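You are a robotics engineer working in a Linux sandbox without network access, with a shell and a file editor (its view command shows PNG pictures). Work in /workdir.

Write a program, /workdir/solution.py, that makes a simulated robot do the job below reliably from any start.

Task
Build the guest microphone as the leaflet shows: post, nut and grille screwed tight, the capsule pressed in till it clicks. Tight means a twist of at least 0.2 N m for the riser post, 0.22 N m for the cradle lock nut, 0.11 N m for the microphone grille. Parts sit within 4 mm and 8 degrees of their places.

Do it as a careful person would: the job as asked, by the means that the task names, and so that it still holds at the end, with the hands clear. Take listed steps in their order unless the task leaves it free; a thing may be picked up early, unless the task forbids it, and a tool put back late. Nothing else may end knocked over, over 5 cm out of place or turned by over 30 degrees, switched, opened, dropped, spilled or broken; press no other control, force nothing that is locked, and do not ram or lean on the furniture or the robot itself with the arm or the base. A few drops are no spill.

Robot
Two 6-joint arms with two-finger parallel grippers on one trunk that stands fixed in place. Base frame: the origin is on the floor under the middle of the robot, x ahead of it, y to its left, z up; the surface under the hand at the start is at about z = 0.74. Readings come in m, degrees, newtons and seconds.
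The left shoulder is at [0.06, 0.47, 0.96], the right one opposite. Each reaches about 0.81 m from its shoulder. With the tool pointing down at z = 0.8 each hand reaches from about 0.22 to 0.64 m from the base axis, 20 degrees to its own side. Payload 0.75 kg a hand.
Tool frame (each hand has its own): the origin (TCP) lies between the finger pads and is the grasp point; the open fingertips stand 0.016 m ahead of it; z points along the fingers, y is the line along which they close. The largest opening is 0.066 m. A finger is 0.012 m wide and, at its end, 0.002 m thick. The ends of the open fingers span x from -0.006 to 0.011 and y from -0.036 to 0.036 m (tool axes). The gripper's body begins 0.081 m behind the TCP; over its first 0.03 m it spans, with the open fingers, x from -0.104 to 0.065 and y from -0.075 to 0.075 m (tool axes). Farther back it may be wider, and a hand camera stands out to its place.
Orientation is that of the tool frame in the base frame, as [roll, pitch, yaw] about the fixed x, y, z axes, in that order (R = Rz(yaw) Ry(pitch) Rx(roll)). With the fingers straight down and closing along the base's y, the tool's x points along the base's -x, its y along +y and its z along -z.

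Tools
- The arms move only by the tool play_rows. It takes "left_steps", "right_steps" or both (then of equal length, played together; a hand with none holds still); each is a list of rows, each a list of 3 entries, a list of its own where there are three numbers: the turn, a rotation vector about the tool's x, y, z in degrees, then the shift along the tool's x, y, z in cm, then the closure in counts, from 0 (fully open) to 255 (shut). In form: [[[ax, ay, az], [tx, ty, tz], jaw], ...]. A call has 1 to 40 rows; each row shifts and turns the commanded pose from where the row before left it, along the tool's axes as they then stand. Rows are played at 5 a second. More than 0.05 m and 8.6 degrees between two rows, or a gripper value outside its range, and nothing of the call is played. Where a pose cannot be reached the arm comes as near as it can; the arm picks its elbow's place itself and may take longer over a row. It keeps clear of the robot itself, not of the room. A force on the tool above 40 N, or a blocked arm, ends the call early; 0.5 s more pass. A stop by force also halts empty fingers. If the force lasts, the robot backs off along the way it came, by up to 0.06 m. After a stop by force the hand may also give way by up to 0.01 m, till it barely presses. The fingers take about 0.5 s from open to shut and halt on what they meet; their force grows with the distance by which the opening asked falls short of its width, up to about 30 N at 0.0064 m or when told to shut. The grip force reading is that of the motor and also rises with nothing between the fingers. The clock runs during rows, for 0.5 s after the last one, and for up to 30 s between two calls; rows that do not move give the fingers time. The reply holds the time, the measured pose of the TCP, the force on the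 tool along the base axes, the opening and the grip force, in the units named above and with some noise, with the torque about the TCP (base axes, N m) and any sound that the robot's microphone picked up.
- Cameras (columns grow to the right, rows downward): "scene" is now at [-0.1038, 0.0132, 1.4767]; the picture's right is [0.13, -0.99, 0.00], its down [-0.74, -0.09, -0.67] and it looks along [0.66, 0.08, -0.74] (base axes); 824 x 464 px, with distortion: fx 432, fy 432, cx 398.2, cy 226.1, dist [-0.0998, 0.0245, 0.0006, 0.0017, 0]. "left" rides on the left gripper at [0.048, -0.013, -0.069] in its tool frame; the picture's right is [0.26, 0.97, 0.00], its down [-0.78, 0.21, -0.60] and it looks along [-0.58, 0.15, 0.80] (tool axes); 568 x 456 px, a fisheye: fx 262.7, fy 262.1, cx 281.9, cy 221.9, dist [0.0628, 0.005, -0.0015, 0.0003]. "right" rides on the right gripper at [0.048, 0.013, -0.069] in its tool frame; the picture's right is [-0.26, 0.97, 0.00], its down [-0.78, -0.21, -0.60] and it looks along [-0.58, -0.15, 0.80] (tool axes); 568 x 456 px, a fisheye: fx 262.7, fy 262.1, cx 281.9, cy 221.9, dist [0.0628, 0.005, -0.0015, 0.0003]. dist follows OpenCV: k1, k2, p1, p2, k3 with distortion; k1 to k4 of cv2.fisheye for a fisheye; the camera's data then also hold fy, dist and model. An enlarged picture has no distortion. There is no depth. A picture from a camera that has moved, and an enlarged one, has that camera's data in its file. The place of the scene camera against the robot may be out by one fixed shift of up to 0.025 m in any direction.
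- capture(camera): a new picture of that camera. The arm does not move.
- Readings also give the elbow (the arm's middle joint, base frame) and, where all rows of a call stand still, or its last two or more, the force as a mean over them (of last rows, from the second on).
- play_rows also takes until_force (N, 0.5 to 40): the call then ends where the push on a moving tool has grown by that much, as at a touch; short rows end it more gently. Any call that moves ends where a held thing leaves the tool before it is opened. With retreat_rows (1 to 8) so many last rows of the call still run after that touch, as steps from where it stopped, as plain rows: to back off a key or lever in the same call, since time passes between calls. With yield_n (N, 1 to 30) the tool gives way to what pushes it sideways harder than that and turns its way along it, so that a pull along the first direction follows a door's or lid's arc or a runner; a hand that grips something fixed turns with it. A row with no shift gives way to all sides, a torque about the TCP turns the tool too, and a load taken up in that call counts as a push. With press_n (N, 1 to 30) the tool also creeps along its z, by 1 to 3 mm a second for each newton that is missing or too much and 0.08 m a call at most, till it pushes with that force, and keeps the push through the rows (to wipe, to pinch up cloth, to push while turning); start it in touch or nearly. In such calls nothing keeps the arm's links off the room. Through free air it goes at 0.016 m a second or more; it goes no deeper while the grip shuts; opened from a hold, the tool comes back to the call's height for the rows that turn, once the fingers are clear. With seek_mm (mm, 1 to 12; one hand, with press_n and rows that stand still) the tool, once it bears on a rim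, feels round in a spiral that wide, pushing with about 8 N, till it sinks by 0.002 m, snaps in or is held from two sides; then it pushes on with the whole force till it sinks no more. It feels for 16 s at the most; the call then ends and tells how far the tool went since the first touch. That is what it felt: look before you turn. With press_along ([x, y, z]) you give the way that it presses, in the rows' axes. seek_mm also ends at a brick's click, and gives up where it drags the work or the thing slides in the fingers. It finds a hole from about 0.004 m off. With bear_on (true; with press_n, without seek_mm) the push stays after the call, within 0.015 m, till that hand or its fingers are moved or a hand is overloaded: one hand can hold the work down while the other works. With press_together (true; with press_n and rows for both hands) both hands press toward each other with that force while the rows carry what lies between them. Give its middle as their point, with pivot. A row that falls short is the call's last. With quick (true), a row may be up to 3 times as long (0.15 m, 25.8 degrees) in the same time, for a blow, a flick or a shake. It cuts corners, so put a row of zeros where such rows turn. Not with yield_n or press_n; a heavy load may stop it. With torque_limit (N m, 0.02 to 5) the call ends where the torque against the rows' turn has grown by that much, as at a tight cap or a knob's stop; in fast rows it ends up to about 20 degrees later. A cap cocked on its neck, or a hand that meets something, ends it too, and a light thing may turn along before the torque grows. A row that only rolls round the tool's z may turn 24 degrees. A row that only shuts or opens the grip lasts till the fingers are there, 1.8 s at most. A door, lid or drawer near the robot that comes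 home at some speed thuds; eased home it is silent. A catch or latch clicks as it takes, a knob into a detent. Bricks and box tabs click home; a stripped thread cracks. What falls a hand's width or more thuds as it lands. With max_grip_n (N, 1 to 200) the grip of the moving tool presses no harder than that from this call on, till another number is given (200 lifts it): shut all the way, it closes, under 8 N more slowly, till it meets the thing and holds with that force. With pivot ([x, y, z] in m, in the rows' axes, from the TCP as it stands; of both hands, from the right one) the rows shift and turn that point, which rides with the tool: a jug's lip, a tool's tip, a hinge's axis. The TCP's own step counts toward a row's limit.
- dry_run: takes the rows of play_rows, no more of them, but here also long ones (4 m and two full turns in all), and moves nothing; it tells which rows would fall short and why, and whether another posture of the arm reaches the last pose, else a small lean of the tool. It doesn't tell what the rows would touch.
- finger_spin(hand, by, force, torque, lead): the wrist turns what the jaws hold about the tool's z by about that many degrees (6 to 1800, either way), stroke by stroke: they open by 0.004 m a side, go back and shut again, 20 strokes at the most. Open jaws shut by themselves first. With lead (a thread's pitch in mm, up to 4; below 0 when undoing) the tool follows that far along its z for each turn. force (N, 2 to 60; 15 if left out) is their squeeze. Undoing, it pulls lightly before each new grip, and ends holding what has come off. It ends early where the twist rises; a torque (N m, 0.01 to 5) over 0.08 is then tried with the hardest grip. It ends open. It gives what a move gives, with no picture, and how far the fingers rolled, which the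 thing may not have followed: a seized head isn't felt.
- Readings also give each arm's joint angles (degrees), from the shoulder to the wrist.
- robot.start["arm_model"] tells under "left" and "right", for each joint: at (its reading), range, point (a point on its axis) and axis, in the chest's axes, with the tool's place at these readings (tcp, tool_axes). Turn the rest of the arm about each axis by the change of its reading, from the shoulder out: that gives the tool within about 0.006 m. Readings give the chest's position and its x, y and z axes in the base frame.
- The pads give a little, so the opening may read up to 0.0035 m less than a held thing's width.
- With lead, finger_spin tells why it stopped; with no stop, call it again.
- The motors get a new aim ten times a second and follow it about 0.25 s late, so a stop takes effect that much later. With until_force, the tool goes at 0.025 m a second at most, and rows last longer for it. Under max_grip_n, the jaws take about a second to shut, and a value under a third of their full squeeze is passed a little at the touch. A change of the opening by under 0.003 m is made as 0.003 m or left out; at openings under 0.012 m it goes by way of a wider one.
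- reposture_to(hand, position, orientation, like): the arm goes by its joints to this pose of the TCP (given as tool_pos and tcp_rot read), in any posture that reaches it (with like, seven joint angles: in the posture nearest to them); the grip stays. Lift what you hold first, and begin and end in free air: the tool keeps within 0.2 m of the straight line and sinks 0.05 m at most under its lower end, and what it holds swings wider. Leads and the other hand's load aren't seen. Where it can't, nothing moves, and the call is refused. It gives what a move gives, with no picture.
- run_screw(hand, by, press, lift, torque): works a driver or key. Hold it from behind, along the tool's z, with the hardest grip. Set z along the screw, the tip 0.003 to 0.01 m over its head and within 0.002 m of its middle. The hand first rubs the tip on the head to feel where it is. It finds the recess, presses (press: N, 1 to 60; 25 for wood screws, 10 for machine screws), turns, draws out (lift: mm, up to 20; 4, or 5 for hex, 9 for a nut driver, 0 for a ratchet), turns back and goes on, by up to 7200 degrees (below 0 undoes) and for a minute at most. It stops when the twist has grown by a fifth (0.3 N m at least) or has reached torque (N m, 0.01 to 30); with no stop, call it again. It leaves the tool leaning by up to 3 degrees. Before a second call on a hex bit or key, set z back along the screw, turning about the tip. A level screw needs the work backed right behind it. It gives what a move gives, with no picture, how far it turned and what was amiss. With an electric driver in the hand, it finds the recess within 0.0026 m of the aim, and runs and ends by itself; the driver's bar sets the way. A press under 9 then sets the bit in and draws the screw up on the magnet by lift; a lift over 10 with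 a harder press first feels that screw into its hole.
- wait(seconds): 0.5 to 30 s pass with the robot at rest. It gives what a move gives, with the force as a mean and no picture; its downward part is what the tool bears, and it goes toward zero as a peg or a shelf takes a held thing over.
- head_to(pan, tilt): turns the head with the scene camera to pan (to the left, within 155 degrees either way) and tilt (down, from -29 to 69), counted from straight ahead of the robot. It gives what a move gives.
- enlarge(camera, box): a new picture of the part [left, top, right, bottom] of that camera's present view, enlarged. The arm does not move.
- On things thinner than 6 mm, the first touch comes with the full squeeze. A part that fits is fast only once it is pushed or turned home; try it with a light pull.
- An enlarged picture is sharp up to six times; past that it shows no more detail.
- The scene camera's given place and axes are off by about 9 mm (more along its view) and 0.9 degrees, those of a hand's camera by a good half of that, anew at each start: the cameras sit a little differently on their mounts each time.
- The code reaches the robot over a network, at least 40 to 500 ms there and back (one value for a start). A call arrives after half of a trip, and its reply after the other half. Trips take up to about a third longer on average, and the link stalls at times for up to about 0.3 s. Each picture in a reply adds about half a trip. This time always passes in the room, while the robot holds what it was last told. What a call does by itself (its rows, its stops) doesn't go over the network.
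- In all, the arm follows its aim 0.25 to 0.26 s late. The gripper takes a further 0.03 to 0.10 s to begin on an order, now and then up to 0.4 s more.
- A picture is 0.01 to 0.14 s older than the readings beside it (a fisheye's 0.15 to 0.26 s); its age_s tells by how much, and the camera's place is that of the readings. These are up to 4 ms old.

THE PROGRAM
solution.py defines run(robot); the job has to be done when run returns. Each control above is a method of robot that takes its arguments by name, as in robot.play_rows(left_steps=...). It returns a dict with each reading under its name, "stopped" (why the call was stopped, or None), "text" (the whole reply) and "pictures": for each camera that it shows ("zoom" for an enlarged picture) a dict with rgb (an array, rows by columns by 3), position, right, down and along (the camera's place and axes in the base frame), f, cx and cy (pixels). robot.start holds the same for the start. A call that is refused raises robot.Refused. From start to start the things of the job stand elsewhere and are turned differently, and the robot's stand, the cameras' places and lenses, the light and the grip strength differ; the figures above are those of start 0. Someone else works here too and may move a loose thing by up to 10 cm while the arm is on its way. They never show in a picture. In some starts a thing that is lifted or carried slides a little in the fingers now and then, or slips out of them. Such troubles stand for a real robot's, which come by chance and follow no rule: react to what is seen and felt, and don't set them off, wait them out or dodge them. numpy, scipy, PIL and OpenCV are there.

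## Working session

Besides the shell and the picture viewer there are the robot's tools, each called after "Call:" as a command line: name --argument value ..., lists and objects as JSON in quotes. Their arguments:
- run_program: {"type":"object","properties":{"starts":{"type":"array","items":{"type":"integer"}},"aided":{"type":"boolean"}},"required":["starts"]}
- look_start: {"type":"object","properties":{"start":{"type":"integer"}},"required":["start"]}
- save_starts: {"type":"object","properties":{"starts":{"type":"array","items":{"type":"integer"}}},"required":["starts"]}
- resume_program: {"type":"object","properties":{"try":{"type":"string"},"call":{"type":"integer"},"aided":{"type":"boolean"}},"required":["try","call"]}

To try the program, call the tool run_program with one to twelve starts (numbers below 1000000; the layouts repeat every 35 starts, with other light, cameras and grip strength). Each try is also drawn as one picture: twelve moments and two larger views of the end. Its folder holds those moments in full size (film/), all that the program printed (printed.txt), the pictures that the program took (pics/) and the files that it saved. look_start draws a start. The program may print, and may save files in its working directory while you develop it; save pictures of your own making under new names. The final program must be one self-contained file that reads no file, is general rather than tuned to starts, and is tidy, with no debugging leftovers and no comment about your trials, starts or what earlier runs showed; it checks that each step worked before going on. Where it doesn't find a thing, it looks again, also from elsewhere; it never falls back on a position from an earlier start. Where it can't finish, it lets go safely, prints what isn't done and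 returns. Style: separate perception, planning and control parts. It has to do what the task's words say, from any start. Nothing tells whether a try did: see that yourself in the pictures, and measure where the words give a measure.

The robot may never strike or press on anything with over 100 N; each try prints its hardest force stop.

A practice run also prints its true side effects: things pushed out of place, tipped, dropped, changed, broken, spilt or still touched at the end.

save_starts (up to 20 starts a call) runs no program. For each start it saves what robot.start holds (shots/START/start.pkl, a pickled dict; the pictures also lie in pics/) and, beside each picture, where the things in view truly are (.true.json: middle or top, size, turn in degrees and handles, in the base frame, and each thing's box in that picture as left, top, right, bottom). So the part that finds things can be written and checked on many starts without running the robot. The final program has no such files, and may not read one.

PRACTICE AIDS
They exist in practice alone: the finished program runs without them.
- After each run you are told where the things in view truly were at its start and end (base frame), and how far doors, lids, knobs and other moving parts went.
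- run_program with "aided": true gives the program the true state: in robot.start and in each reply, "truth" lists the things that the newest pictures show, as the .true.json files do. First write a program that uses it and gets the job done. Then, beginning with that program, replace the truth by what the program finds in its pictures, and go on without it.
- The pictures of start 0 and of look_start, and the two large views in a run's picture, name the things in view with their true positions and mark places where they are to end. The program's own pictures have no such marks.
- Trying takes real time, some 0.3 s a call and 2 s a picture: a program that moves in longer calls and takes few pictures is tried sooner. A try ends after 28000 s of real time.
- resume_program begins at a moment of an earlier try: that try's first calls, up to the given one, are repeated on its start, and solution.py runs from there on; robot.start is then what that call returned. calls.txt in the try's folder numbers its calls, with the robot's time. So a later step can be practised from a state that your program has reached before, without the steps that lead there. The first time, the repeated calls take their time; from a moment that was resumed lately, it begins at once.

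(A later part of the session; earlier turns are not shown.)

```bash
cd /workdir; pkill -f "sleep 120"; pkill -f mem.txt
for s in 0 3 7 16 14 19; do echo "== $s $(grep checkpoint runs/042_start$s/dbg.txt | awk '{printf "%s:%s/%d ", $3,$5,$7}')"; stat -c %y runs/042_start$s/dbg.txt; done; for s in 0 16 3 14 7; do echo "== $s"; sed -n '/^tighten post/,/\*\* post/p' runs/042_start$s/dbg.txt | grep -E "tug|orbit" | cut -c1-220 | head -14; done
```

```text
== 0 washer:90/174 post:558/1035 cradle:585/1079 nut:909/1766 bush:955/1852 barrel:995/1923 flag:1035/1985 ring:1072/2050 capsule:1121/2136 grille:1243/2403 windscreen:1291/2493 
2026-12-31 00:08:18.704329460 +0000
== 3 washer:142/249 post:310/598 cradle:364/695 nut:750/1447 bush:799/1520 barrel:833/1578 flag:895/1677 ring:933/1736 capsule:1011/1872 grille:1192/2209 windscreen:1234/2273 
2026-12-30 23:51:21.107170628 +0000
== 7 washer:91/152 post:449/813 cradle:481/867 nut:827/1538 bush:882/1620 barrel:918/1673 flag:953/1725 ring:981/1773 capsule:1022/1839 grille:1177/2166 windscreen:1252/2281 
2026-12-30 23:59:53.796244591 +0000
== 16 washer:106/188 post:299/571 cradle:335/622 nut:677/1256 bush:762/1378 barrel:809/1458 flag:849/1510 ring:877/1555 capsule:925/1625 grille:1073/1913 windscreen:1106/1960 
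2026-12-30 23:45:42.342936115 +0000
== 14 washer:125/195 post:243/466 cradle:285/535 
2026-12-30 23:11:25.397591363 +0000
== 19 washer:85/140 post:1222/1985 cradle:1258/2037 
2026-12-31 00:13:06.829747483 +0000
== 0
 plan_orbit <orbit left lean 55 22..-28>
 tug 20.2/-0.11 20.2/-0.12 20.2/-0.07 20.2/-0.07 20.2/-0.13 20.2/-0.04 20.2/-0.01 20.2/-0.02 h0.1 foot:[504  36 772]y-90t0 post:[ 0  0 74]y174t0 cradle:[-131  311    9]y-112t0 nut:[-23 151   6]y100t0
 tug 20.2/-0.11 20.2/-0.07 20.2/-0.13 20.2/-0.08 20.4/0.13 21.0/0.08 20.7/-0.02 20.7/-0.01 h0.0 foot:[503  36 772]y-91t0 post:[ 0  0 73]y138t0 cradle:[-130  311    9]y-112t0 nut:[-22 151   6]y100t0
 tug 20.4/-0.13 20.7/-0.05 20.7/-0.06 20.7/0.10 20.7/0.11 21.0/0.10 30.2/0.21 30.5/0.37 h-3.3 foot:[503  36 772]y-91t0 post:[ 0  0 73]y106t0 cradle:[-130  311    9]y-112t0 nut:[-22 151   6]y100t0
 tug 21.6/0.03 21.3/-0.06 21.3/-0.02 20.4/-0.10 20.2/0.01 20.4/0.14 20.7/0.09 21.0/0.10 h0.0 foot:[503  36 772]y-91t0 post:[ 0  0 73]y96t0 cradle:[-130  311    9]y-112t0 nut:[-22 151   6]y100t0
 tug 21.0/0.11 21.3/-0.02 21.6/-0.07 21.3/-0.05 21.0/-0.05 20.4/-0.07 20.2/-0.01 20.7/0.05 h-0.3 foot:[502  38 772]y-91t0 post:[ 0  0 73]y91t0 cradle:[-129  309    9]y-112t0 nut:[-21 149   6]y100t0
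 tug 20.7/0.08 21.3/0.05 21.6/0.03 21.6/0.01 21.3/-0.01 21.0/-0.10 20.2/-0.14 20.2/0.17 h-0.3 foot:[502  39 772]y-91t0 post:[ 0  0 73]y88t0 cradle:[-129  308    9]y-112t0 nut:[-21 148   6]y100t0
 tug 20.4/-0.02 20.7/0.20 21.3/0.05 21.6/0.05 21.3/0.01 21.3/-0.05 20.7/-0.03 20.2/0.05 h-0.3 foot:[502  40 772]y-91t0 post:[ 0  0 73]y84t0 cradle:[-129  307    9]y-112t0 nut:[-21 147   6]y100t0
 tug 20.4/-0.03 20.7/0.05 21.0/0.09 21.3/-0.04 21.6/0.02 21.3/0.01 20.7/-0.07 20.4/0.04 h-0.4 foot:[501  40 772]y-92t0 post:[ 0  0 73]y82t0 cradle:[-128  308    9]y-112t0 nut:[-21 147   6]y100t0
 tug 20.4/-0.05 20.4/0.06 21.0/0.12 21.3/0.06 21.6/-0.01 21.3/-0.02 21.0/0.01 20.4/-0.05 h-0.4 foot:[501  40 772]y-92t0 post:[ 0  0 73]y80t0 cradle:[-128  308    9]y-112t0 nut:[-21 147   6]y100t0
 tug 20.4/-0.15 20.2/0.10 20.7/0.16 21.3/0.10 21.6/-0.00 21.6/0.05 21.3/-0.00 20.7/0.02 h-0.3 foot:[501  40 772]y-92t0 post:[ 0  0 73]y77t0 cradle:[-128  308    9]y-112t0 nut:[-21 148   6]y100t0
 tug 20.7/-0.20 19.9/-0.07 20.2/0.09 20.7/0.25 21.0/0.23 21.6/0.05 21.3/0.01 21.0/0.02 h-0.4 foot:[501  41 772]y-92t0 post:[ 0  0 73]y75t0 cradle:[-128  307    9]y-112t0 nut:[-21 147   6]y100t0
 tug 21.0/-0.08 30.2/-0.10 20.2/0.14 20.4/0.27 20.7/0.36 h2.2 foot:[498  43 772]y-93t0 post:[ 0  0 73]y75t0 cradle:[-125  305    9]y-112t0 nut:[-18 145   6]y100t0
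== 16
 plan_orbit <orbit right lean 60 34..-16>
 tug 21.0/0.26 21.0/0.22 21.3/0.42 21.3/0.35 21.3/0.25 21.3/0.42 21.3/0.32 21.0/0.32 h-0.3 foot:[505 -16 772]y-90t0 post:[ 0  0 73]y130t0 cradle:[-104  315    9]y-90t0 nut:[-50 272   6]y-7t0
 tug 21.0/0.20 20.3/0.15 19.9/0.32 19.9/0.32 19.9/0.34 19.9/0.49 19.9/0.40 19.9/0.44 h-0.2 foot:[505 -17 772]y-90t0 post:[ 0  0 73]y99t0 cradle:[-104  316    9]y-90t0 nut:[-50 273   6]y-7t0
 tug 20.3/0.37 20.3/0.38 21.0/0.36 h-0.1 foot:[505 -16 772]y-90t0 post:[ 0  0 73]y94t0 cradle:[-104  315    9]y-90t0 nut:[-50 272   6]y-7t0
== 3
 plan_orbit <orbit left lean 50 -76..-121>
 tug 21.1/0.12 20.1/0.14 20.1/0.16 20.1/0.18 20.1/0.14 20.1/0.16 20.1/0.10 h0.1 foot:[505  85 772]y-90t0 post:[ 0  0 74]y171t0 cradle:[-96 362   9]y16t0 nut:[ 93 186   6]y93t0
 tug 20.1/0.19 20.1/0.18 20.1/0.24 20.1/0.19 20.1/0.15 20.1/0.14 20.1/0.17 h-0.1 foot:[505  85 772]y-90t0 post:[ 0  0 73]y126t0 cradle:[-96 362   9]y16t0 nut:[ 93 186   6]y93t0
 tug 20.1/0.37 20.5/0.32 21.1/0.34 h0.1 foot:[505  85 772]y-90t0 post:[ 0  0 73]y119t0 cradle:[-96 362   9]y16t0 nut:[ 93 186   6]y93t0
== 14
 plan_orbit <orbit left lean 40 -16..-66>
 tug 20.0/-0.00 20.0/0.12 20.5/0.23 20.5/0.19 20.8/0.27 h0.5 foot:[555  35 772]y-90t0 post:[ 0  0 73]y73t0 cradle:[-120  316    9]y-90t0 nut:[ 87 310   6]y80t0
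== 7
 plan_orbit <orbit left lean 55 -63..-113>
 tug 20.4/0.11 20.4/0.16 20.4/0.30 20.4/0.25 20.4/0.34 20.2/0.32 20.2/0.34 20.2/0.24 h0.3 foot:[455 -15 772]y-90t0 post:[ 0  0 73]y91t0 cradle:[-63 290   9]y-14t0 nut:[130 152  -1]y-128t20
 tug 20.4/0.16 20.4/0.16 20.4/0.29 20.4/0.29 21.0/0.30 21.2/0.29 21.4/0.29 21.4/0.23 h0.2 foot:[455 -15 772]y-90t0 post:[ 0  0 73]y72t0 cradle:[-63 290   9]y-14t0 nut:[130 152  -1]y-128t20
 tug 21.4/0.18 21.0/0.13 20.4/0.08 20.4/0.22 20.8/0.29 21.0/0.38 21.4/0.25 21.4/0.23 h0.1 foot:[454 -14 772]y-90t0 post:[ 0  0 73]y68t0 cradle:[-62 289   9]y-14t0 nut:[131 151  -1]y-128t20
 tug 21.4/0.24 21.2/0.19 20.8/0.14 20.4/0.23 20.4/0.33 21.0/0.34 21.2/0.30 21.4/0.23 h0.1 foot:[454 -14 772]y-90t0 post:[ 0  0 73]y65t0 cradle:[-62 289   9]y-14t0 nut:[131 151  -1]y-128t19
 tug 21.4/0.21 21.4/0.22 21.0/0.17 20.6/0.18 20.4/0.27 20.6/0.28 21.0/0.27 21.4/0.28 h0.0 foot:[454 -14 772]y-90t0 post:[ 0  0 73]y62t0 cradle:[-62 289   9]y-14t0 nut:[131 151  -1]y-128t19
 tug 21.4/0.28 21.4/0.23 21.4/0.21 21.0/0.15 20.4/0.14 20.4/0.31 21.0/0.33 21.2/0.34 h0.2 foot:[454 -14 772]y-91t0 post:[ 0  0 73]y58t0 cradle:[-62 289   9]y-14t0 nut:[132 151  -1]y-128t19
 tug 30.7/-0.01 30.4/0.39 30.2/0.33 21.2/0.36 21.0/0.42 20.4/0.36 20.8/0.39 21.2/0.31 h-0.1 foot:[454 -14 772]y-90t0 post:[ 0  0 73]y58t0 cradle:[-62 289   9]y-14t0 nut:[132 151  -1]y-127t19
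 tug 21.2/0.29 21.4/0.29 21.4/0.25 21.0/0.19 20.6/0.09 20.2/0.32 20.6/0.26 21.0/0.23 h-0.3 foot:[454 -14 772]y-91t0 post:[ 0  0 73]y55t0 cradle:[-62 289   9]y-14t0 nut:[132 151  -1]y-127t19
```

```bash
cd /workdir; ls; ls dev dev/src; wc -l dev/src/*.py
```

```text
dev
pics
runs
shots
solution.py
start0
dev:
P.json
__pycache__
ba0.py
ba1.py
ba_005_start1.pkl
ba_005_start19.pkl
ba_005_start4.pkl
ba_006_start1.pkl
ba_006_start18.pkl
ba_006_start2.pkl
dv.py
ed.py
err.pkl
err.py
err2.py
ex.py
f0.pkl
f0.py
f1.py
f2.py
hx.py
log
mock.py
o1
o2
see
shapes0.py
show1.py
src
src_old
t1.py
t2.py
t3.py
t4.py
t5.py
t6.py
t7.py
t_cap.py
t_cl.py
t_hold.py
v
xl.py

dev/src:
a_head.py
b_geometry.py
c_models.py
d_vision.py
e_calibration.py
f_finder.py
g_sight.py
h_paths.py
i_grasps.py
j_postures.py
k_arm.py
l_skills.py
m_fitter.py
n_job.py
    21 dev/src/a_head.py
   293 dev/src/b_geometry.py
   329 dev/src/c_models.py
   238 dev/src/d_vision.py
    96 dev/src/e_calibration.py
   104 dev/src/f_finder.py
   159 dev/src/g_sight.py
    88 dev/src/h_paths.py
   155 dev/src/i_grasps.py
   112 dev/src/j_postures.py
   225 dev/src/k_arm.py
   266 dev/src/l_skills.py
   207 dev/src/m_fitter.py
    91 dev/src/n_job.py
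  2384 total
```

```bash
cd /workdir; cat dev/src/m_fitter.py
```

```text
# =============================================================================
# Control: screwing, swivelling and pressing
# =============================================================================

HIGH_LEANS, LOW_LEANS = (35, 40, 30, 45, 50, 55, 60, 65), (55, 50, 45, 60, 40)


class Fitter(Mover):
    """Works on parts that already stand on the microphone."""

    def on_axis(self, name, height):
        return apply(self.world.seat(name), height * UP)

    def height(self, name):
        return self.world.misfit(name)[1]

    def measure(self, arm, name):
        """Measures a part that stands on its thread."""
        if self.sight.examine(arm, self.world[name], spread([0.5, 0.5, 1.5], [1, 1, 0.01]), spread([1, 1, 3], 2)) < 0.4:
            self.check(arm, name)
        if not self.world.engaged(name):
            raise Trouble(f"the {name} does not stand straight on its thread")

    def take_orbit(self, name, grip, leans, span):
        """Brings a hand round a threaded part, at the start of the orbit on which it best turns it."""
        points = [self.on_axis(name, grip.heights[0] + above) for above in (self.height(name), 0)]
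        opening = grip.width + 10 * MM
        orbit = plan_orbit(self.rooms(name, "washer").values(), points, opening, leans, span)
        arm, pose = orbit.arm, orbit.pose(points[0], orbit.first)
        self.stand_by(self.other(arm))
        self.approach(arm, pose, opening)
        self.measure(arm, name)
        pose = orbit.pose(self.on_axis(name, grip.heights[0] + self.height(name)), orbit.first)
        arm.glide(shifted(pose, 2 * MM * UP), learn=0.7)
        return orbit

    def run_down(self, name, rest):
        """Turns a part down its thread with long, light strokes, till it stands rest above its seat."""
        grip = GRIPS[name][0]
        if self.height(name) < rest + 0.3 * MM:
            return
        orbit = self.take_orbit(name, grip, HIGH_LEANS, 100)
        arm, opening, idle = orbit.arm, grip.width + 10 * MM, 0
        gain = PITCH * orbit.span / 360
        while self.height(name) > rest + 0.5 * gain:
            before = self.height(name)
            strokes = int(np.clip((before - rest) / gain, 1, 5))
            for stroke in range(strokes):
                point = self.on_axis(name, grip.heights[0] + before - stroke * gain)
                arm.settle(orbit.pose(point, orbit.first), 1.2 * MM, 1.5 * MM, GRIP_POINT, 3)
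                arm.shut(LIGHT)
                arm.follow(orbit.arc(point, orbit.first, orbit.last), 0.8, learn=0, push=arm.effort(-2 * UP))
                arm.open(opening)
                arm.follow(orbit.arc(point, orbit.last, orbit.first), learn=0.7, rest=2)
            self.measure(arm, name)
            idle = idle + strokes if before - self.height(name) < 0.3 * strokes * gain else 0
            if idle > 9 or idle > 1 and self.height(name) < rest + MM:
                break
        self.let_go(arm, opening)
        if self.height(name) > rest + MM:
            raise Trouble(f"the {name} does not go down its thread")

    def tighten(self, name):
        """Turns a part on in small steps till it stands up to more than the twist that is asked for."""
        grip, stroke = TIGHT_GRIPS[name], self.wring if name == "grille" else self.tug
        orbit = self.take_orbit(name, grip, LOW_LEANS if name == "post" else HIGH_LEANS, 50 if name == "post" else 70)
        for _ in range(14):
            point = self.on_axis(name, grip.heights[0])
            if stroke(orbit, point, grip):
                self.let_go(orbit.arm, grip.width + 10 * MM)
                return
            orbit.arm.open(grip.width + 10 * MM)
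            orbit.arm.follow(orbit.arc(point, orbit.last, orbit.first), learn=0.7, rest=2)
            self.measure(orbit.arm, name)
        raise Trouble(f"the {name} does not come tight")

    def wring(self, orbit, point, grip):
        """One stroke in small steps against the other hand. Tells whether both have felt a tight thread."""
        arm, holder, felt = orbit.arm, self.other(orbit.arm), []
        idle = holder.torque(point)
        arm.settle(orbit.pose(point, orbit.first), 0.8 * MM, 1.2 * MM, GRIP_POINT, 3)
        arm.shut(SNUG)
        for start, end in orbit.steps():
            arm.follow(orbit.arc(point, start, end), 0.5, learn=0, push=arm.effort(-2 * UP))
            felt.append(min(idle - holder.torque(point), arm.twist(point) + 0.05))
            if felt[-1] > 0.19 or sum(twist > 0.145 for twist in felt) > 2:
                return True
        return False

    def tug(self, orbit, point, grip):
        """One stroke in small steps. Tells whether the part has stood up to the twist that the flats pass on."""
        arm, least, twist = orbit.arm, None, 0.0
        for start, end in orbit.steps():
            if least is None:
                arm.settle(orbit.pose(point, start), 0.8 * MM, 1.2 * MM, GRIP_POINT, 3)
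                arm.shut(TIGHT)
                least, twist = arm.gap, 0.0
            arm.follow(orbit.arc(point, start, end), 0.5, learn=0, push=arm.effort(-5 * UP), rest=1)
            least, twist = min(least, arm.gap), max(twist, arm.twist(point))
            on_flats = least < grip.width + 0.1 * MM
            if on_flats and arm.gap > least + 0.6 * MM and twist > 0.25:
                return True
            if arm.gap > grip.width + 0.5 * MM:
                arm.open(grip.width + 10 * MM)
                least = None
        return False

    def hold_barrel(self):
        """Takes the barrel by its tail, so that it cannot turn along. Returns the arm that holds it."""
        barrel, tail, opening = self.world["barrel"], TAIL_GRIP.heights[0] * UP, TAIL_GRIP.width + 12 * MM
        planned = apply(barrel.pose, tail)
        arm, pose = plan_hold(self.rooms("barrel").values(), planned, opening)
        self.stand_by(self.other(arm))
        self.approach(arm, pose, opening)
        self.sight.examine(arm, barrel, self.world.play()[barrel], spread(1, 1))
        self.close_in(arm, shifted(pose, apply(barrel.pose, tail) - planned))
        arm.shut()
        if abs(arm.gap - TAIL_GRIP.width) > 3.5 * MM:
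            raise Trouble("the fingers have not closed on the barrel")
        arm.steadying = True
        return arm

    def swivel(self, name, lead=0.0, within=2.0):
        """Turns a part about its axis till it faces the way it should, or lead short of that."""
        body = self.world[name]
        for _ in range(7):
            turn = lead - self.world.misfit(name)[3]
            if abs(turn) < within:
                return
            rooms = self.rooms(name)
            target = Stand(rooms, name, turned(body.pose, rot_z(np.clip(turn, -15, 15)), body.place), 0.02, final=True)
            grasps = cheapest_move(Stand(self.rooms(), name, body.pose, 0.02), target,
                                   grasp_kinds(SWIVEL_GRIPS[name], False))
            if grasps is None:
                raise Trouble(f"no grasp to turn the {name} by is free")
            arm, grip = grasps[0].arm, grasps[0].grip
            self.stand_by(self.other(arm))
            self.approach(arm, body.pose @ grasps[0].pose, grasps[0].opening)
            self.check(arm, name)
            self.close_in(arm, body.pose @ grasps[0].pose)
            arm.shut(LIGHT)
            before, turn = arm.pose, np.clip(lead - self.world.misfit(name)[3], -15, 15)
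            arm.glide(turned(before, rot_z(turn), body.place), 0.2, learn=0, rest=2)
            self.let_go(arm, grasps[0].opening)
            body.pose = turned(body.pose, rot_z(turn), body.place)
            self.check(arm, name)
        if abs(lead - self.world.misfit(name)[3]) > 5:
            raise Trouble(f"the {name} does not turn to its place")

    def close_in(self, arm, pose):
        """Slides the open hand in to a pose."""
        arm.glide(nudged(pose, 0.2 * twist_between(pose, arm.pose)), learn=0.7)
        arm.settle(pose, 0.8 * MM, 1.2 * MM, GRIP_POINT, 5)

    def press_home(self, name):
        """Presses a part down that has stuck on its way: where it stands highest, or else on both sides."""
        body, (radius, top) = self.world[name], PARTS[name].rim
        for _ in range(7):
            if self.world.seated(name) or not self.world.engaged(name):
                break
            cocked = self.world.misfit(name)[2] > 5.5
            spot = top * UP + cocked * radius * unit(body.pose[2, :3] * [1, 1, 0])
            self.press(name, spot, 0 if cocked else max(2 * radius - 2 * MM, 0), self.on_axis(name, top)[2])
        if not self.world.seated(name):
            raise Trouble(f"the {name} does not go down to its seat")

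    def click_home(self, name):
        """Presses a part into its catch. Without the click, only its height can show that it is in."""
        for _ in range(3):
            clicked = self.press(name, PARTS[name].rim[1] * UP, 0)
            if self.world.seated(name) and (clicked or self.height(name) < 0.45 * PARTS[name].stop):
                return
        raise Trouble(f"the {name} does not click in")

    def press(self, name, spot, gap, level=0.0):
        """Presses ever harder about a spot of a part, with the fingertips a gap apart, till they are down to a level.

        It ends early at a click, and tells whether there was one.
        """
        body = self.world[name]
        arm, pose = plan_press(self.rooms(name).values(), apply(body.pose, spot), gap)
        self.stand_by(self.other(arm))
        arm.open(gap, rest=0)
        self.travel(arm, arm.model.joints(shifted(pose, HOVER * UP)))
        self.check(arm, name)
        pose = shifted(pose, apply(body.pose, spot) - apply(pose, FINGERTIP))
        arm.glide(shifted(pose, 0.012 * UP), learn=0.7)
        arm.settle(shifted(pose, 4 * MM * UP), 0.8 * MM, 1.5 * MM, FINGERTIP, 5)
        self.link.sounds.clear()
        correction, force = np.zeros(3), 1.0
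        for _ in range(24):
            before = apply(arm.pose, FINGERTIP)
            aim = shifted(pose, correction + min(arm.miss(pose, FINGERTIP)[1], 0) * UP)
            arm.glide(aim, learn=0, push=arm.effort(-force * UP, point=before), rest=2)
            tip = apply(arm.pose, FINGERTIP)
            if self.link.heard("snap", "click") or tip[2] < level - 0.3 * MM or force > 31:
                break
            correction += 0.4 * (apply(pose, FINGERTIP) - tip) * [1, 1, 0]
            force += 2.5 if before[2] - tip[2] < 0.8 * MM else 1
        arm.relax()
        arm.glide(shifted(pose, HOVER * UP), learn=0.5, rest=2)
        arm.open()
        before, body.pose = body.pose, self.world.on_seat(name)
        self.check(arm, name, [before])
        return self.link.heard("snap", "click")
```

```bash
cd /workdir; cat dev/src/n_job.py; cat solution.py; cat dev/hx.py
```

```text
# =============================================================================
# The job
# =============================================================================

class Job(Fitter):
    """Builds the parts in one after the other, and checks each before it goes on."""

    def persist(self, step, attempts):
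        """Repeats a step till it tells that it is done, and sorts things out after each trouble."""
        last = None
        for _ in range(attempts):
            try:
                if last:
                    self.recover()
                last = None
                if step():
                    return
            except Trouble as trouble:
                print(f"Trying again: {trouble}.")
                last = trouble
        raise last or Trouble("a part does not get to its place")

    def recover(self):
        for arm in self.arms.values():
            self.release(arm)
        self.review()

    def build(self, name):
        """Takes a part one step further. Tells whether it is built in."""
        for needed in ("foot", name):
            if needed not in self.world:
                self.find(needed)
        if not self.world.engaged(name):
            self.move(name, lambda: self.world.seat(name))
            return False
        self.world[name].ride(self.world[PARTS[name].base])
        if name in TIGHT_GRIPS:
            self.screw_home(name)
        elif PARTS[name].stop:
            self.click_home(name)
        else:
            self.press_home(name)
        self.world.build_in(name)
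        return True

    def screw_home(self, name):
        holder = self.hold_barrel() if name == "grille" else None
        self.run_down(name, 0.5 * MM if holder else 0.8 * MM)
        if name == "nut":
            self.swivel("cradle", 2.5)
        self.tighten(name)
        if holder:
            self.let_go(holder, TAIL_GRIP.width + 12 * MM)

    def square_flag(self):
        """Turns the flag back, which the barrel has taken along while the grille was screwed on."""
        for arm in self.arms.values():
            self.stand_by(arm)
        self.check(self.arms["right"], "flag")
        self.swivel("flag", within=2.5)
        return True

    def assemble(self):
        self.prepare()
        for name in PARTS:
            self.persist(lambda: self.build(name), 14)
            if name == "grille":
                self.persist(self.square_flag, 4)

    def stand_down(self):
        """Lets go and takes both hands away from the work."""
        for arm in self.arms.values() if self.world else ():
            try:
                self.release(arm)
                arm.open(rest=0)
                self.travel(arm, park_joints(arm))
            except Trouble as trouble:
                print(f"The {arm.hand} arm stays where it is: {trouble}.")


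def run(robot):
    job = Job(robot)
    try:
        job.assemble()
    except Trouble as trouble:
        print(f"Giving up: {trouble}.")
    job.stand_down()
    undone = [name for name in PARTS if not job.world or name not in job.world.built]
    print(f"Not built in: {', '.join(undone)}." if undone else "The microphone is built.")
import sys; sys.path.insert(0,'/workdir/dev')
from hx import *
def run(robot):
    job,fresh=begin(robot,1)
    M.print=lambda *a:(p('>>',*a),print(*a))
    if not fresh:
        job.prepare=lambda:job.link.call('wait',seconds=.5)
        b0=job.build; job.build=lambda n: n in job.world.built or b0(n)
    try:
        try: job.assemble()
        except Trouble as t: p('GIVE UP',t)
        job.stand_down()
    except Exception: p(traceback.format_exc()[-900:])
    p('END t',G['R'].last['time_s'],'cpu',round(time.process_time()),tru('foot',*PARTS))
"""dev harness: logging proxy, checkpoints, overlays"""
import sys,os,glob,pickle,time,io,numpy as np,cv2,traceback,functools
os.environ['OPENBLAS_NUM_THREADS']='1'
import dv
from dv import M,SHORT,draw,grid
sys.modules['M']=M
globals().update({k:v for k,v in M.__dict__.items() if not k.startswith('__')})
np.set_printoptions(precision=2,suppress=True,linewidth=220)
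F=None; DEPTH=[0]; G={}; K=[0]
def p(*a):
    global F
    if F is None: F=open('dbg.txt','w')
    print(' '*DEPTH[0]+' '.join(str(x) for x in a),file=F,flush=True)
def extra(r): return [l for l in r['text'].split('\n') if l and not l.startswith(('time_s','left_','right_','chest','head pan','left joints','right joints','truth'))]
class Proxy:
    def __init__(s,robot): s.robot=robot; s.start=robot.start; s.Refused=robot.Refused; s.n=0; s.last=robot.start; s.truth={}; s.note(robot.start); G['R']=s
    def note(s,r):
        for t in r.get('truth') or []:
            if t['name'] in SHORT: s.truth[SHORT[t['name']]]=t
        if 'time_s' in r: s.last=r
    def __getattr__(s,n):
        def f(**k):
            r=getattr(s.robot,n)(**k); s.n+=1; s.note(r); s.r=r
            if n not in('capture','enlarge','head_to') and extra(r): p('#',s.n,n,extra(r))
            return r
        return f
def tables(): return {'shape':M.SHAPES}
class Pk(pickle.Pickler):
    def persistent_id(s,o):
        if isinstance(o,Proxy): return ('robot',)
        if isinstance(o,M.Shape):
            for n,v in M.SHAPES.items():
                if v is o: return ('shape',n)
def checkpoint(job,label,light=False):
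    R=G['R']; r=R.wait(seconds=0.5); hidden={k:job.__dict__.pop(k) for k in ('prepare','build') if k in job.__dict__}
    for v in [job.sight.overview,*job.sight.wholes.values()]: v.edge_maps={}
    with open(f'ck_{R.n}_{r["time_s"]:.1f}.pkl','wb') as f: Pk(f).dump((R.n,r['left_tool_pos'],r['right_tool_pos'],job))
    job.__dict__.update(hidden)
    p('== checkpoint',label,'call',R.n,'t',r['time_s'])
def restore(R):
    t=R.start['time_s']
    if t<1: return None
    class U(pickle.Unpickler):
        def persistent_load(s,i): return R if i[0]=='robot' else M.SHAPES[i[1]]
    c=[]
    for f in glob.glob('/workdir/runs/*/ck_*.pkl'):
        if int(f.split('/')[3][:3])>31 and abs(float(f[:-4].split('_')[-1])-t)<30:
            n,l,r,state=U(open(f,'rb')).load(); d=np.linalg.norm(np.r_[l,r]-np.r_[R.start['left_tool_pos'],R.start['right_tool_pos']])
            c.append((d*1e4+abs(float(f[:-4].split('_')[-1])-t)/10,f,n,state))
    if not c: return None
    d,f,R.n,state=min(c,key=lambda c:c[0]); p('restored',f,round(d,1)); G['job']=state
    for a in state.arms.values(): a.__dict__.setdefault('failures',M.Counter()); a.__dict__.setdefault('steadying',False)
    if not hasattr(state,'link'):
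        L=state.link=state.sight.link=M.Link.__new__(M.Link); L.robot,L.sounds,L.arms=R,[],state.arms
        for a in L.arms.values(): a.link=L
    return state
def shot(name,views,bodies,blockers=(),scale=1):
    K[0]+=1; cv2.imwrite(f'o{K[0]:03d}_{name}.jpg',grid([draw(v,bodies,blockers,scale) for v in views],len(views)),[1,85]); return f'o{K[0]:03d}'
def mm(v): return np.round(np.asarray(v)*1e3,1)
def tw(a,b): return np.round(M.twist_between(a,b)*[1e3,1e3,1e3,1,1,1],1)
def terr(n):
    """estimate minus truth"""
    R,W=G['R'],G['job'].world
    if n not in R.truth or n not in W or 'board' not in R.truth: return ''
    t=R.truth[n]; off=(W['board'].place-np.array(R.truth['board']['centre']))*[1,1,0]; b=W[n]
    return f"err {np.round((b.middle-off-t['centre'])*1e3).astype(int)} tilt {angle_between(b.axis,UP):.0f}/{t['tilt']} yaw {t['yaw']:.0f}"
def tru(*names):
    T=G['R'].truth
    return ' '.join(f"{n}:{np.round((np.array(T[n]['centre'])-(np.array(T['foot']['centre'])*[1,1,0]+[0,0,.75])*(n!='foot'))*1e3).astype(int)}y{T[n]['yaw']:.0f}t{T[n]['tilt']}" for n in names if n in T)
def mis(n):
    W=G['job'].world
    if n not in PARTS or PARTS[n].base not in W or n not in W: return ''
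    m=W.misfit(n); return f'misfit s{m[0]*1e3:.1f} h{m[1]*1e3:.1f} t{m[2]:.1f} y{m[3]:.1f}' if m[0]<.03 else ''
def brief(x):
    if isinstance(x,M.Arm): return x.hand
    if isinstance(x,M.Body): return x.name
    if isinstance(x,M.Grasp): return f'<{x.arm.hand} {x.stand.name} final={x.stand.final} lean {angle_between((x.stand.pose@x.pose)[:3,2],-UP):.0f} cam {(x.stand.pose@x.pose)[2,0]:.1f} h{mm(apply(x.pose,GRIP_POINT))[2]} c{x.cost:.1f} {x.arm.model.joints(x.stand.pose@x.pose).round().astype(int)}>'
    if isinstance(x,M.Orbit): return f'<orbit {x.arm.hand} lean {x.lean} {x.first:.0f}..{x.last:.0f}>'
    if isinstance(x,(str,bool,np.bool_,int)) or x is None: return str(x)
    if isinstance(x,float): return f'{x:.4g}'
    if isinstance(x,tuple): return ' '.join(map(brief,x))
    return ''
def trace(cls,name,after=None,before=True):
    get=lambda: getattr(cls,name); f=get()
    @functools.wraps(f)
    def g(*a,**k):
        t=time.process_time()
        if before: p(name,*filter(None,map(brief,a[(cls is not M and not isinstance(a[0],M.Arm)):])),f'[{G["R"].n} t{G["R"].last["time_s"]:.0f}]')
        DEPTH[0]+=1
        try: r=f(*a,**k)
        except M.Trouble as e: 
            if not getattr(e,'seen',0): p('!!',type(e).__name__,e); e.seen=1
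            raise
        finally: DEPTH[0]-=1
        if after:
            s=after(r,*a,**k)
            if s: p((' -> ' if before else name+' ')+s+(f' cpu{time.process_time()-t:.0f}' if time.process_time()-t>3 else ''))
        return r
    setattr(cls,name,g)
VIEWS=[]
def install(level=1):
    fit0=M.fit
    def fit1(views,*a,**k): VIEWS[:]=views; return fit0(views,*a,**k)
    M.fit=fit1
    up0=M.Arm.update
    def up1(s,keep_load=False):
        if keep_load and 'pending' not in G:
            S=G['job'].sight; G['pending']=[draw(v,S.world.others('board')+[b for a in S.arms.values() for b in a.bodies()[:2]],S.blockers(),1) for v in VIEWS]
        if keep_load: G.setdefault('eye',[]).append(f'{s.hand[0]}{np.abs(tw(s.eye.pose,s.model.pose(s.joints)@s.model.camera)).reshape(2,3).max(1)}')
        return up0(s,keep_load)
    M.Arm.update=up1
    def ex(r,S,arm,body,*a,**k):
        K[0]+=1; cv2.imwrite(f'o{K[0]:03d}_{body.name}.jpg',grid(G.pop('pending'),2),[1,85]); eye=G.pop('eye')
        return f'o{K[0]:03d} {body.name} {r:.2f} {terr(body.name)} {mis(body.name)}'+(f' eye {eye}' if level>1 else '')
    trace(M.Sight,'examine',ex,False)
    q0=M.quality
    def q1(*a): G['q']=q0(*a); return G['q']
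    M.quality=q1
    def loc(r,S,arm):
        if r is None or level>2: return f"{arm.hand} {G['q']:.2f} "+shot('loc',VIEWS,S.world.others()+arm.bodies()[:2],S.blockers())
        return f"{arm.hand} {G['q']:.2f} {tw(r.mount.pose,arm.eye.pose)}" if level>1 else None
    trace(M.Sight,'locate',loc,False)
    trace(M.Sight,'find_camera',lambda r,S,a:f'{r:.2f} {mm(a.model.camera[:3,3])}',False)
    trace(M.Sight,'seek',lambda r,S,views,body,*a: body.name,False)
    trace(M.Sight,'survey',lambda r,S,names,*a: ' '.join(n+(' missing' if n not in S.world else '' if level<2 else ' '+terr(n)) for n in names) or None,False)
    trace(M,'plan_move',lambda r,*a: brief(r),False)
    trace(M,'plan_orbit',lambda r,*a: brief(r),False)
    for n in ('find','move','recover','run_down','tighten','swivel','press','set_down','insert','put_back','hold_barrel','review'): trace(M.Job,n)
    trace(M.Job,'grasp',lambda r,J,g: f'{r} gap {g.arm.gap*1e3:.1f} sq {g.arm.squeeze}',False)
    trace(M.Arm,'lower',lambda r,a,pose,h0,h1,st,pt: f'{h0*1e3:.1f}..{h1*1e3:.1f} got {r*1e3:.1f} s{a.miss(pose,pt)[0]*1e3:.1f} F{a.force[2]:.0f}' if h0-h1>.0035 else None,False)
    if level>1:
        trace(M.Arm,'settle',lambda r,a,pose,*x,**k: f'{r} {tw(pose,a.pose)}' if not r or level>2 else None,False)
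    fo0=M.Arm.follow
    def fo(a,path,*x,**k):
        j0,b0=a.joints.copy(),a.bias.copy(); fo0(a,path,*x,**k)
        with open('follow.txt','a') as f: print(int(a.hand=='left'),int(a.held is not None),int('push' in k),*np.round(np.r_[j0,path[-1],a.aim,a.side,b0,a.joints,a.force,a.moment],3),file=f)
    M.Arm.follow=fo
    press0=M.Job.press
    def press(J,name,*x):
        g0=M.Arm.glide; log=[]
        def g(a,pose,*y,**k):
            g0(a,pose,*y,**k)
            if 'push' in k: log.append(f'{mm(apply(a.pose,FINGERTIP)-J.world.seat(name)[:3,3])}F{a.force[2]:.0f}'.replace('  ',' '))
        M.Arm.glide=g
        try: return press0(J,name,*x)
        finally: M.Arm.glide=g0; p('pressed',*log,tru('foot',name))
    M.Job.press=press
    tug0=M.Job.tug
    def tug(J,orbit,point,grip):
        a=orbit.arm; f0=a.follow; log=[]
        def f(*x,**k):
            f0(*x,**k)
            if 'push' in k: log.append(f'{a.gap*1e3:.1f}/{a.twist(point):.2f}')
        a.follow=f
        try: r=tug0(J,orbit,point,grip)
        finally: del a.follow; p('tug',*log,f'h{(apply(a.pose,GRIP_POINT)-point)[2]*1e3:.1f}',tru('foot','post','cradle','nut') if 'barrel' not in J.world.built else tru('foot','cradle','barrel','flag','grille'))
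        return r
    M.Job.tug=tug
    wring0=M.Job.wring
    def wring(J,orbit,point,grip):
        a=orbit.arm; f0=a.follow; h=J.other(a); log=[f'idle{h.torque(point):.2f}']
        def f(*x,**k):
            f0(*x,**k)
            if 'push' in k: log.append(f'{a.twist(point):.2f}/{-h.torque(point):.2f}')
        a.follow=f
        try: r=wring0(J,orbit,point,grip)
        finally: del a.follow; p('wring',*log,tru('foot','post','cradle','barrel','grille'))
        return r
    M.Job.wring=wring
    bi0=M.World.build_in
    def bi(W,n):
        p('**',n,mis(n),tru('foot',n)); bi0(W,n); checkpoint(G['job'],n,True)
    M.World.build_in=bi
    fe0=M.Arm.feel
    def fe(a,pose,rim,pt):
        h0=a.miss(pose,pt)[1]; n0=G['R'].n; r=fe0(a,pose,rim,pt)
        if G['R'].n>n0: p(f'feel {h0*1e3:.1f} -> {r*1e3:.1f} in {G["R"].n-n0} F{a.force}',tru('foot',a.held.name))
        return r
    M.Arm.feel=fe
def begin(robot,level=1):
    R=Proxy(robot); install(level); job=restore(R)
    if job is None: job=G['job']=M.Job(R); return job,True
    return job,False
```

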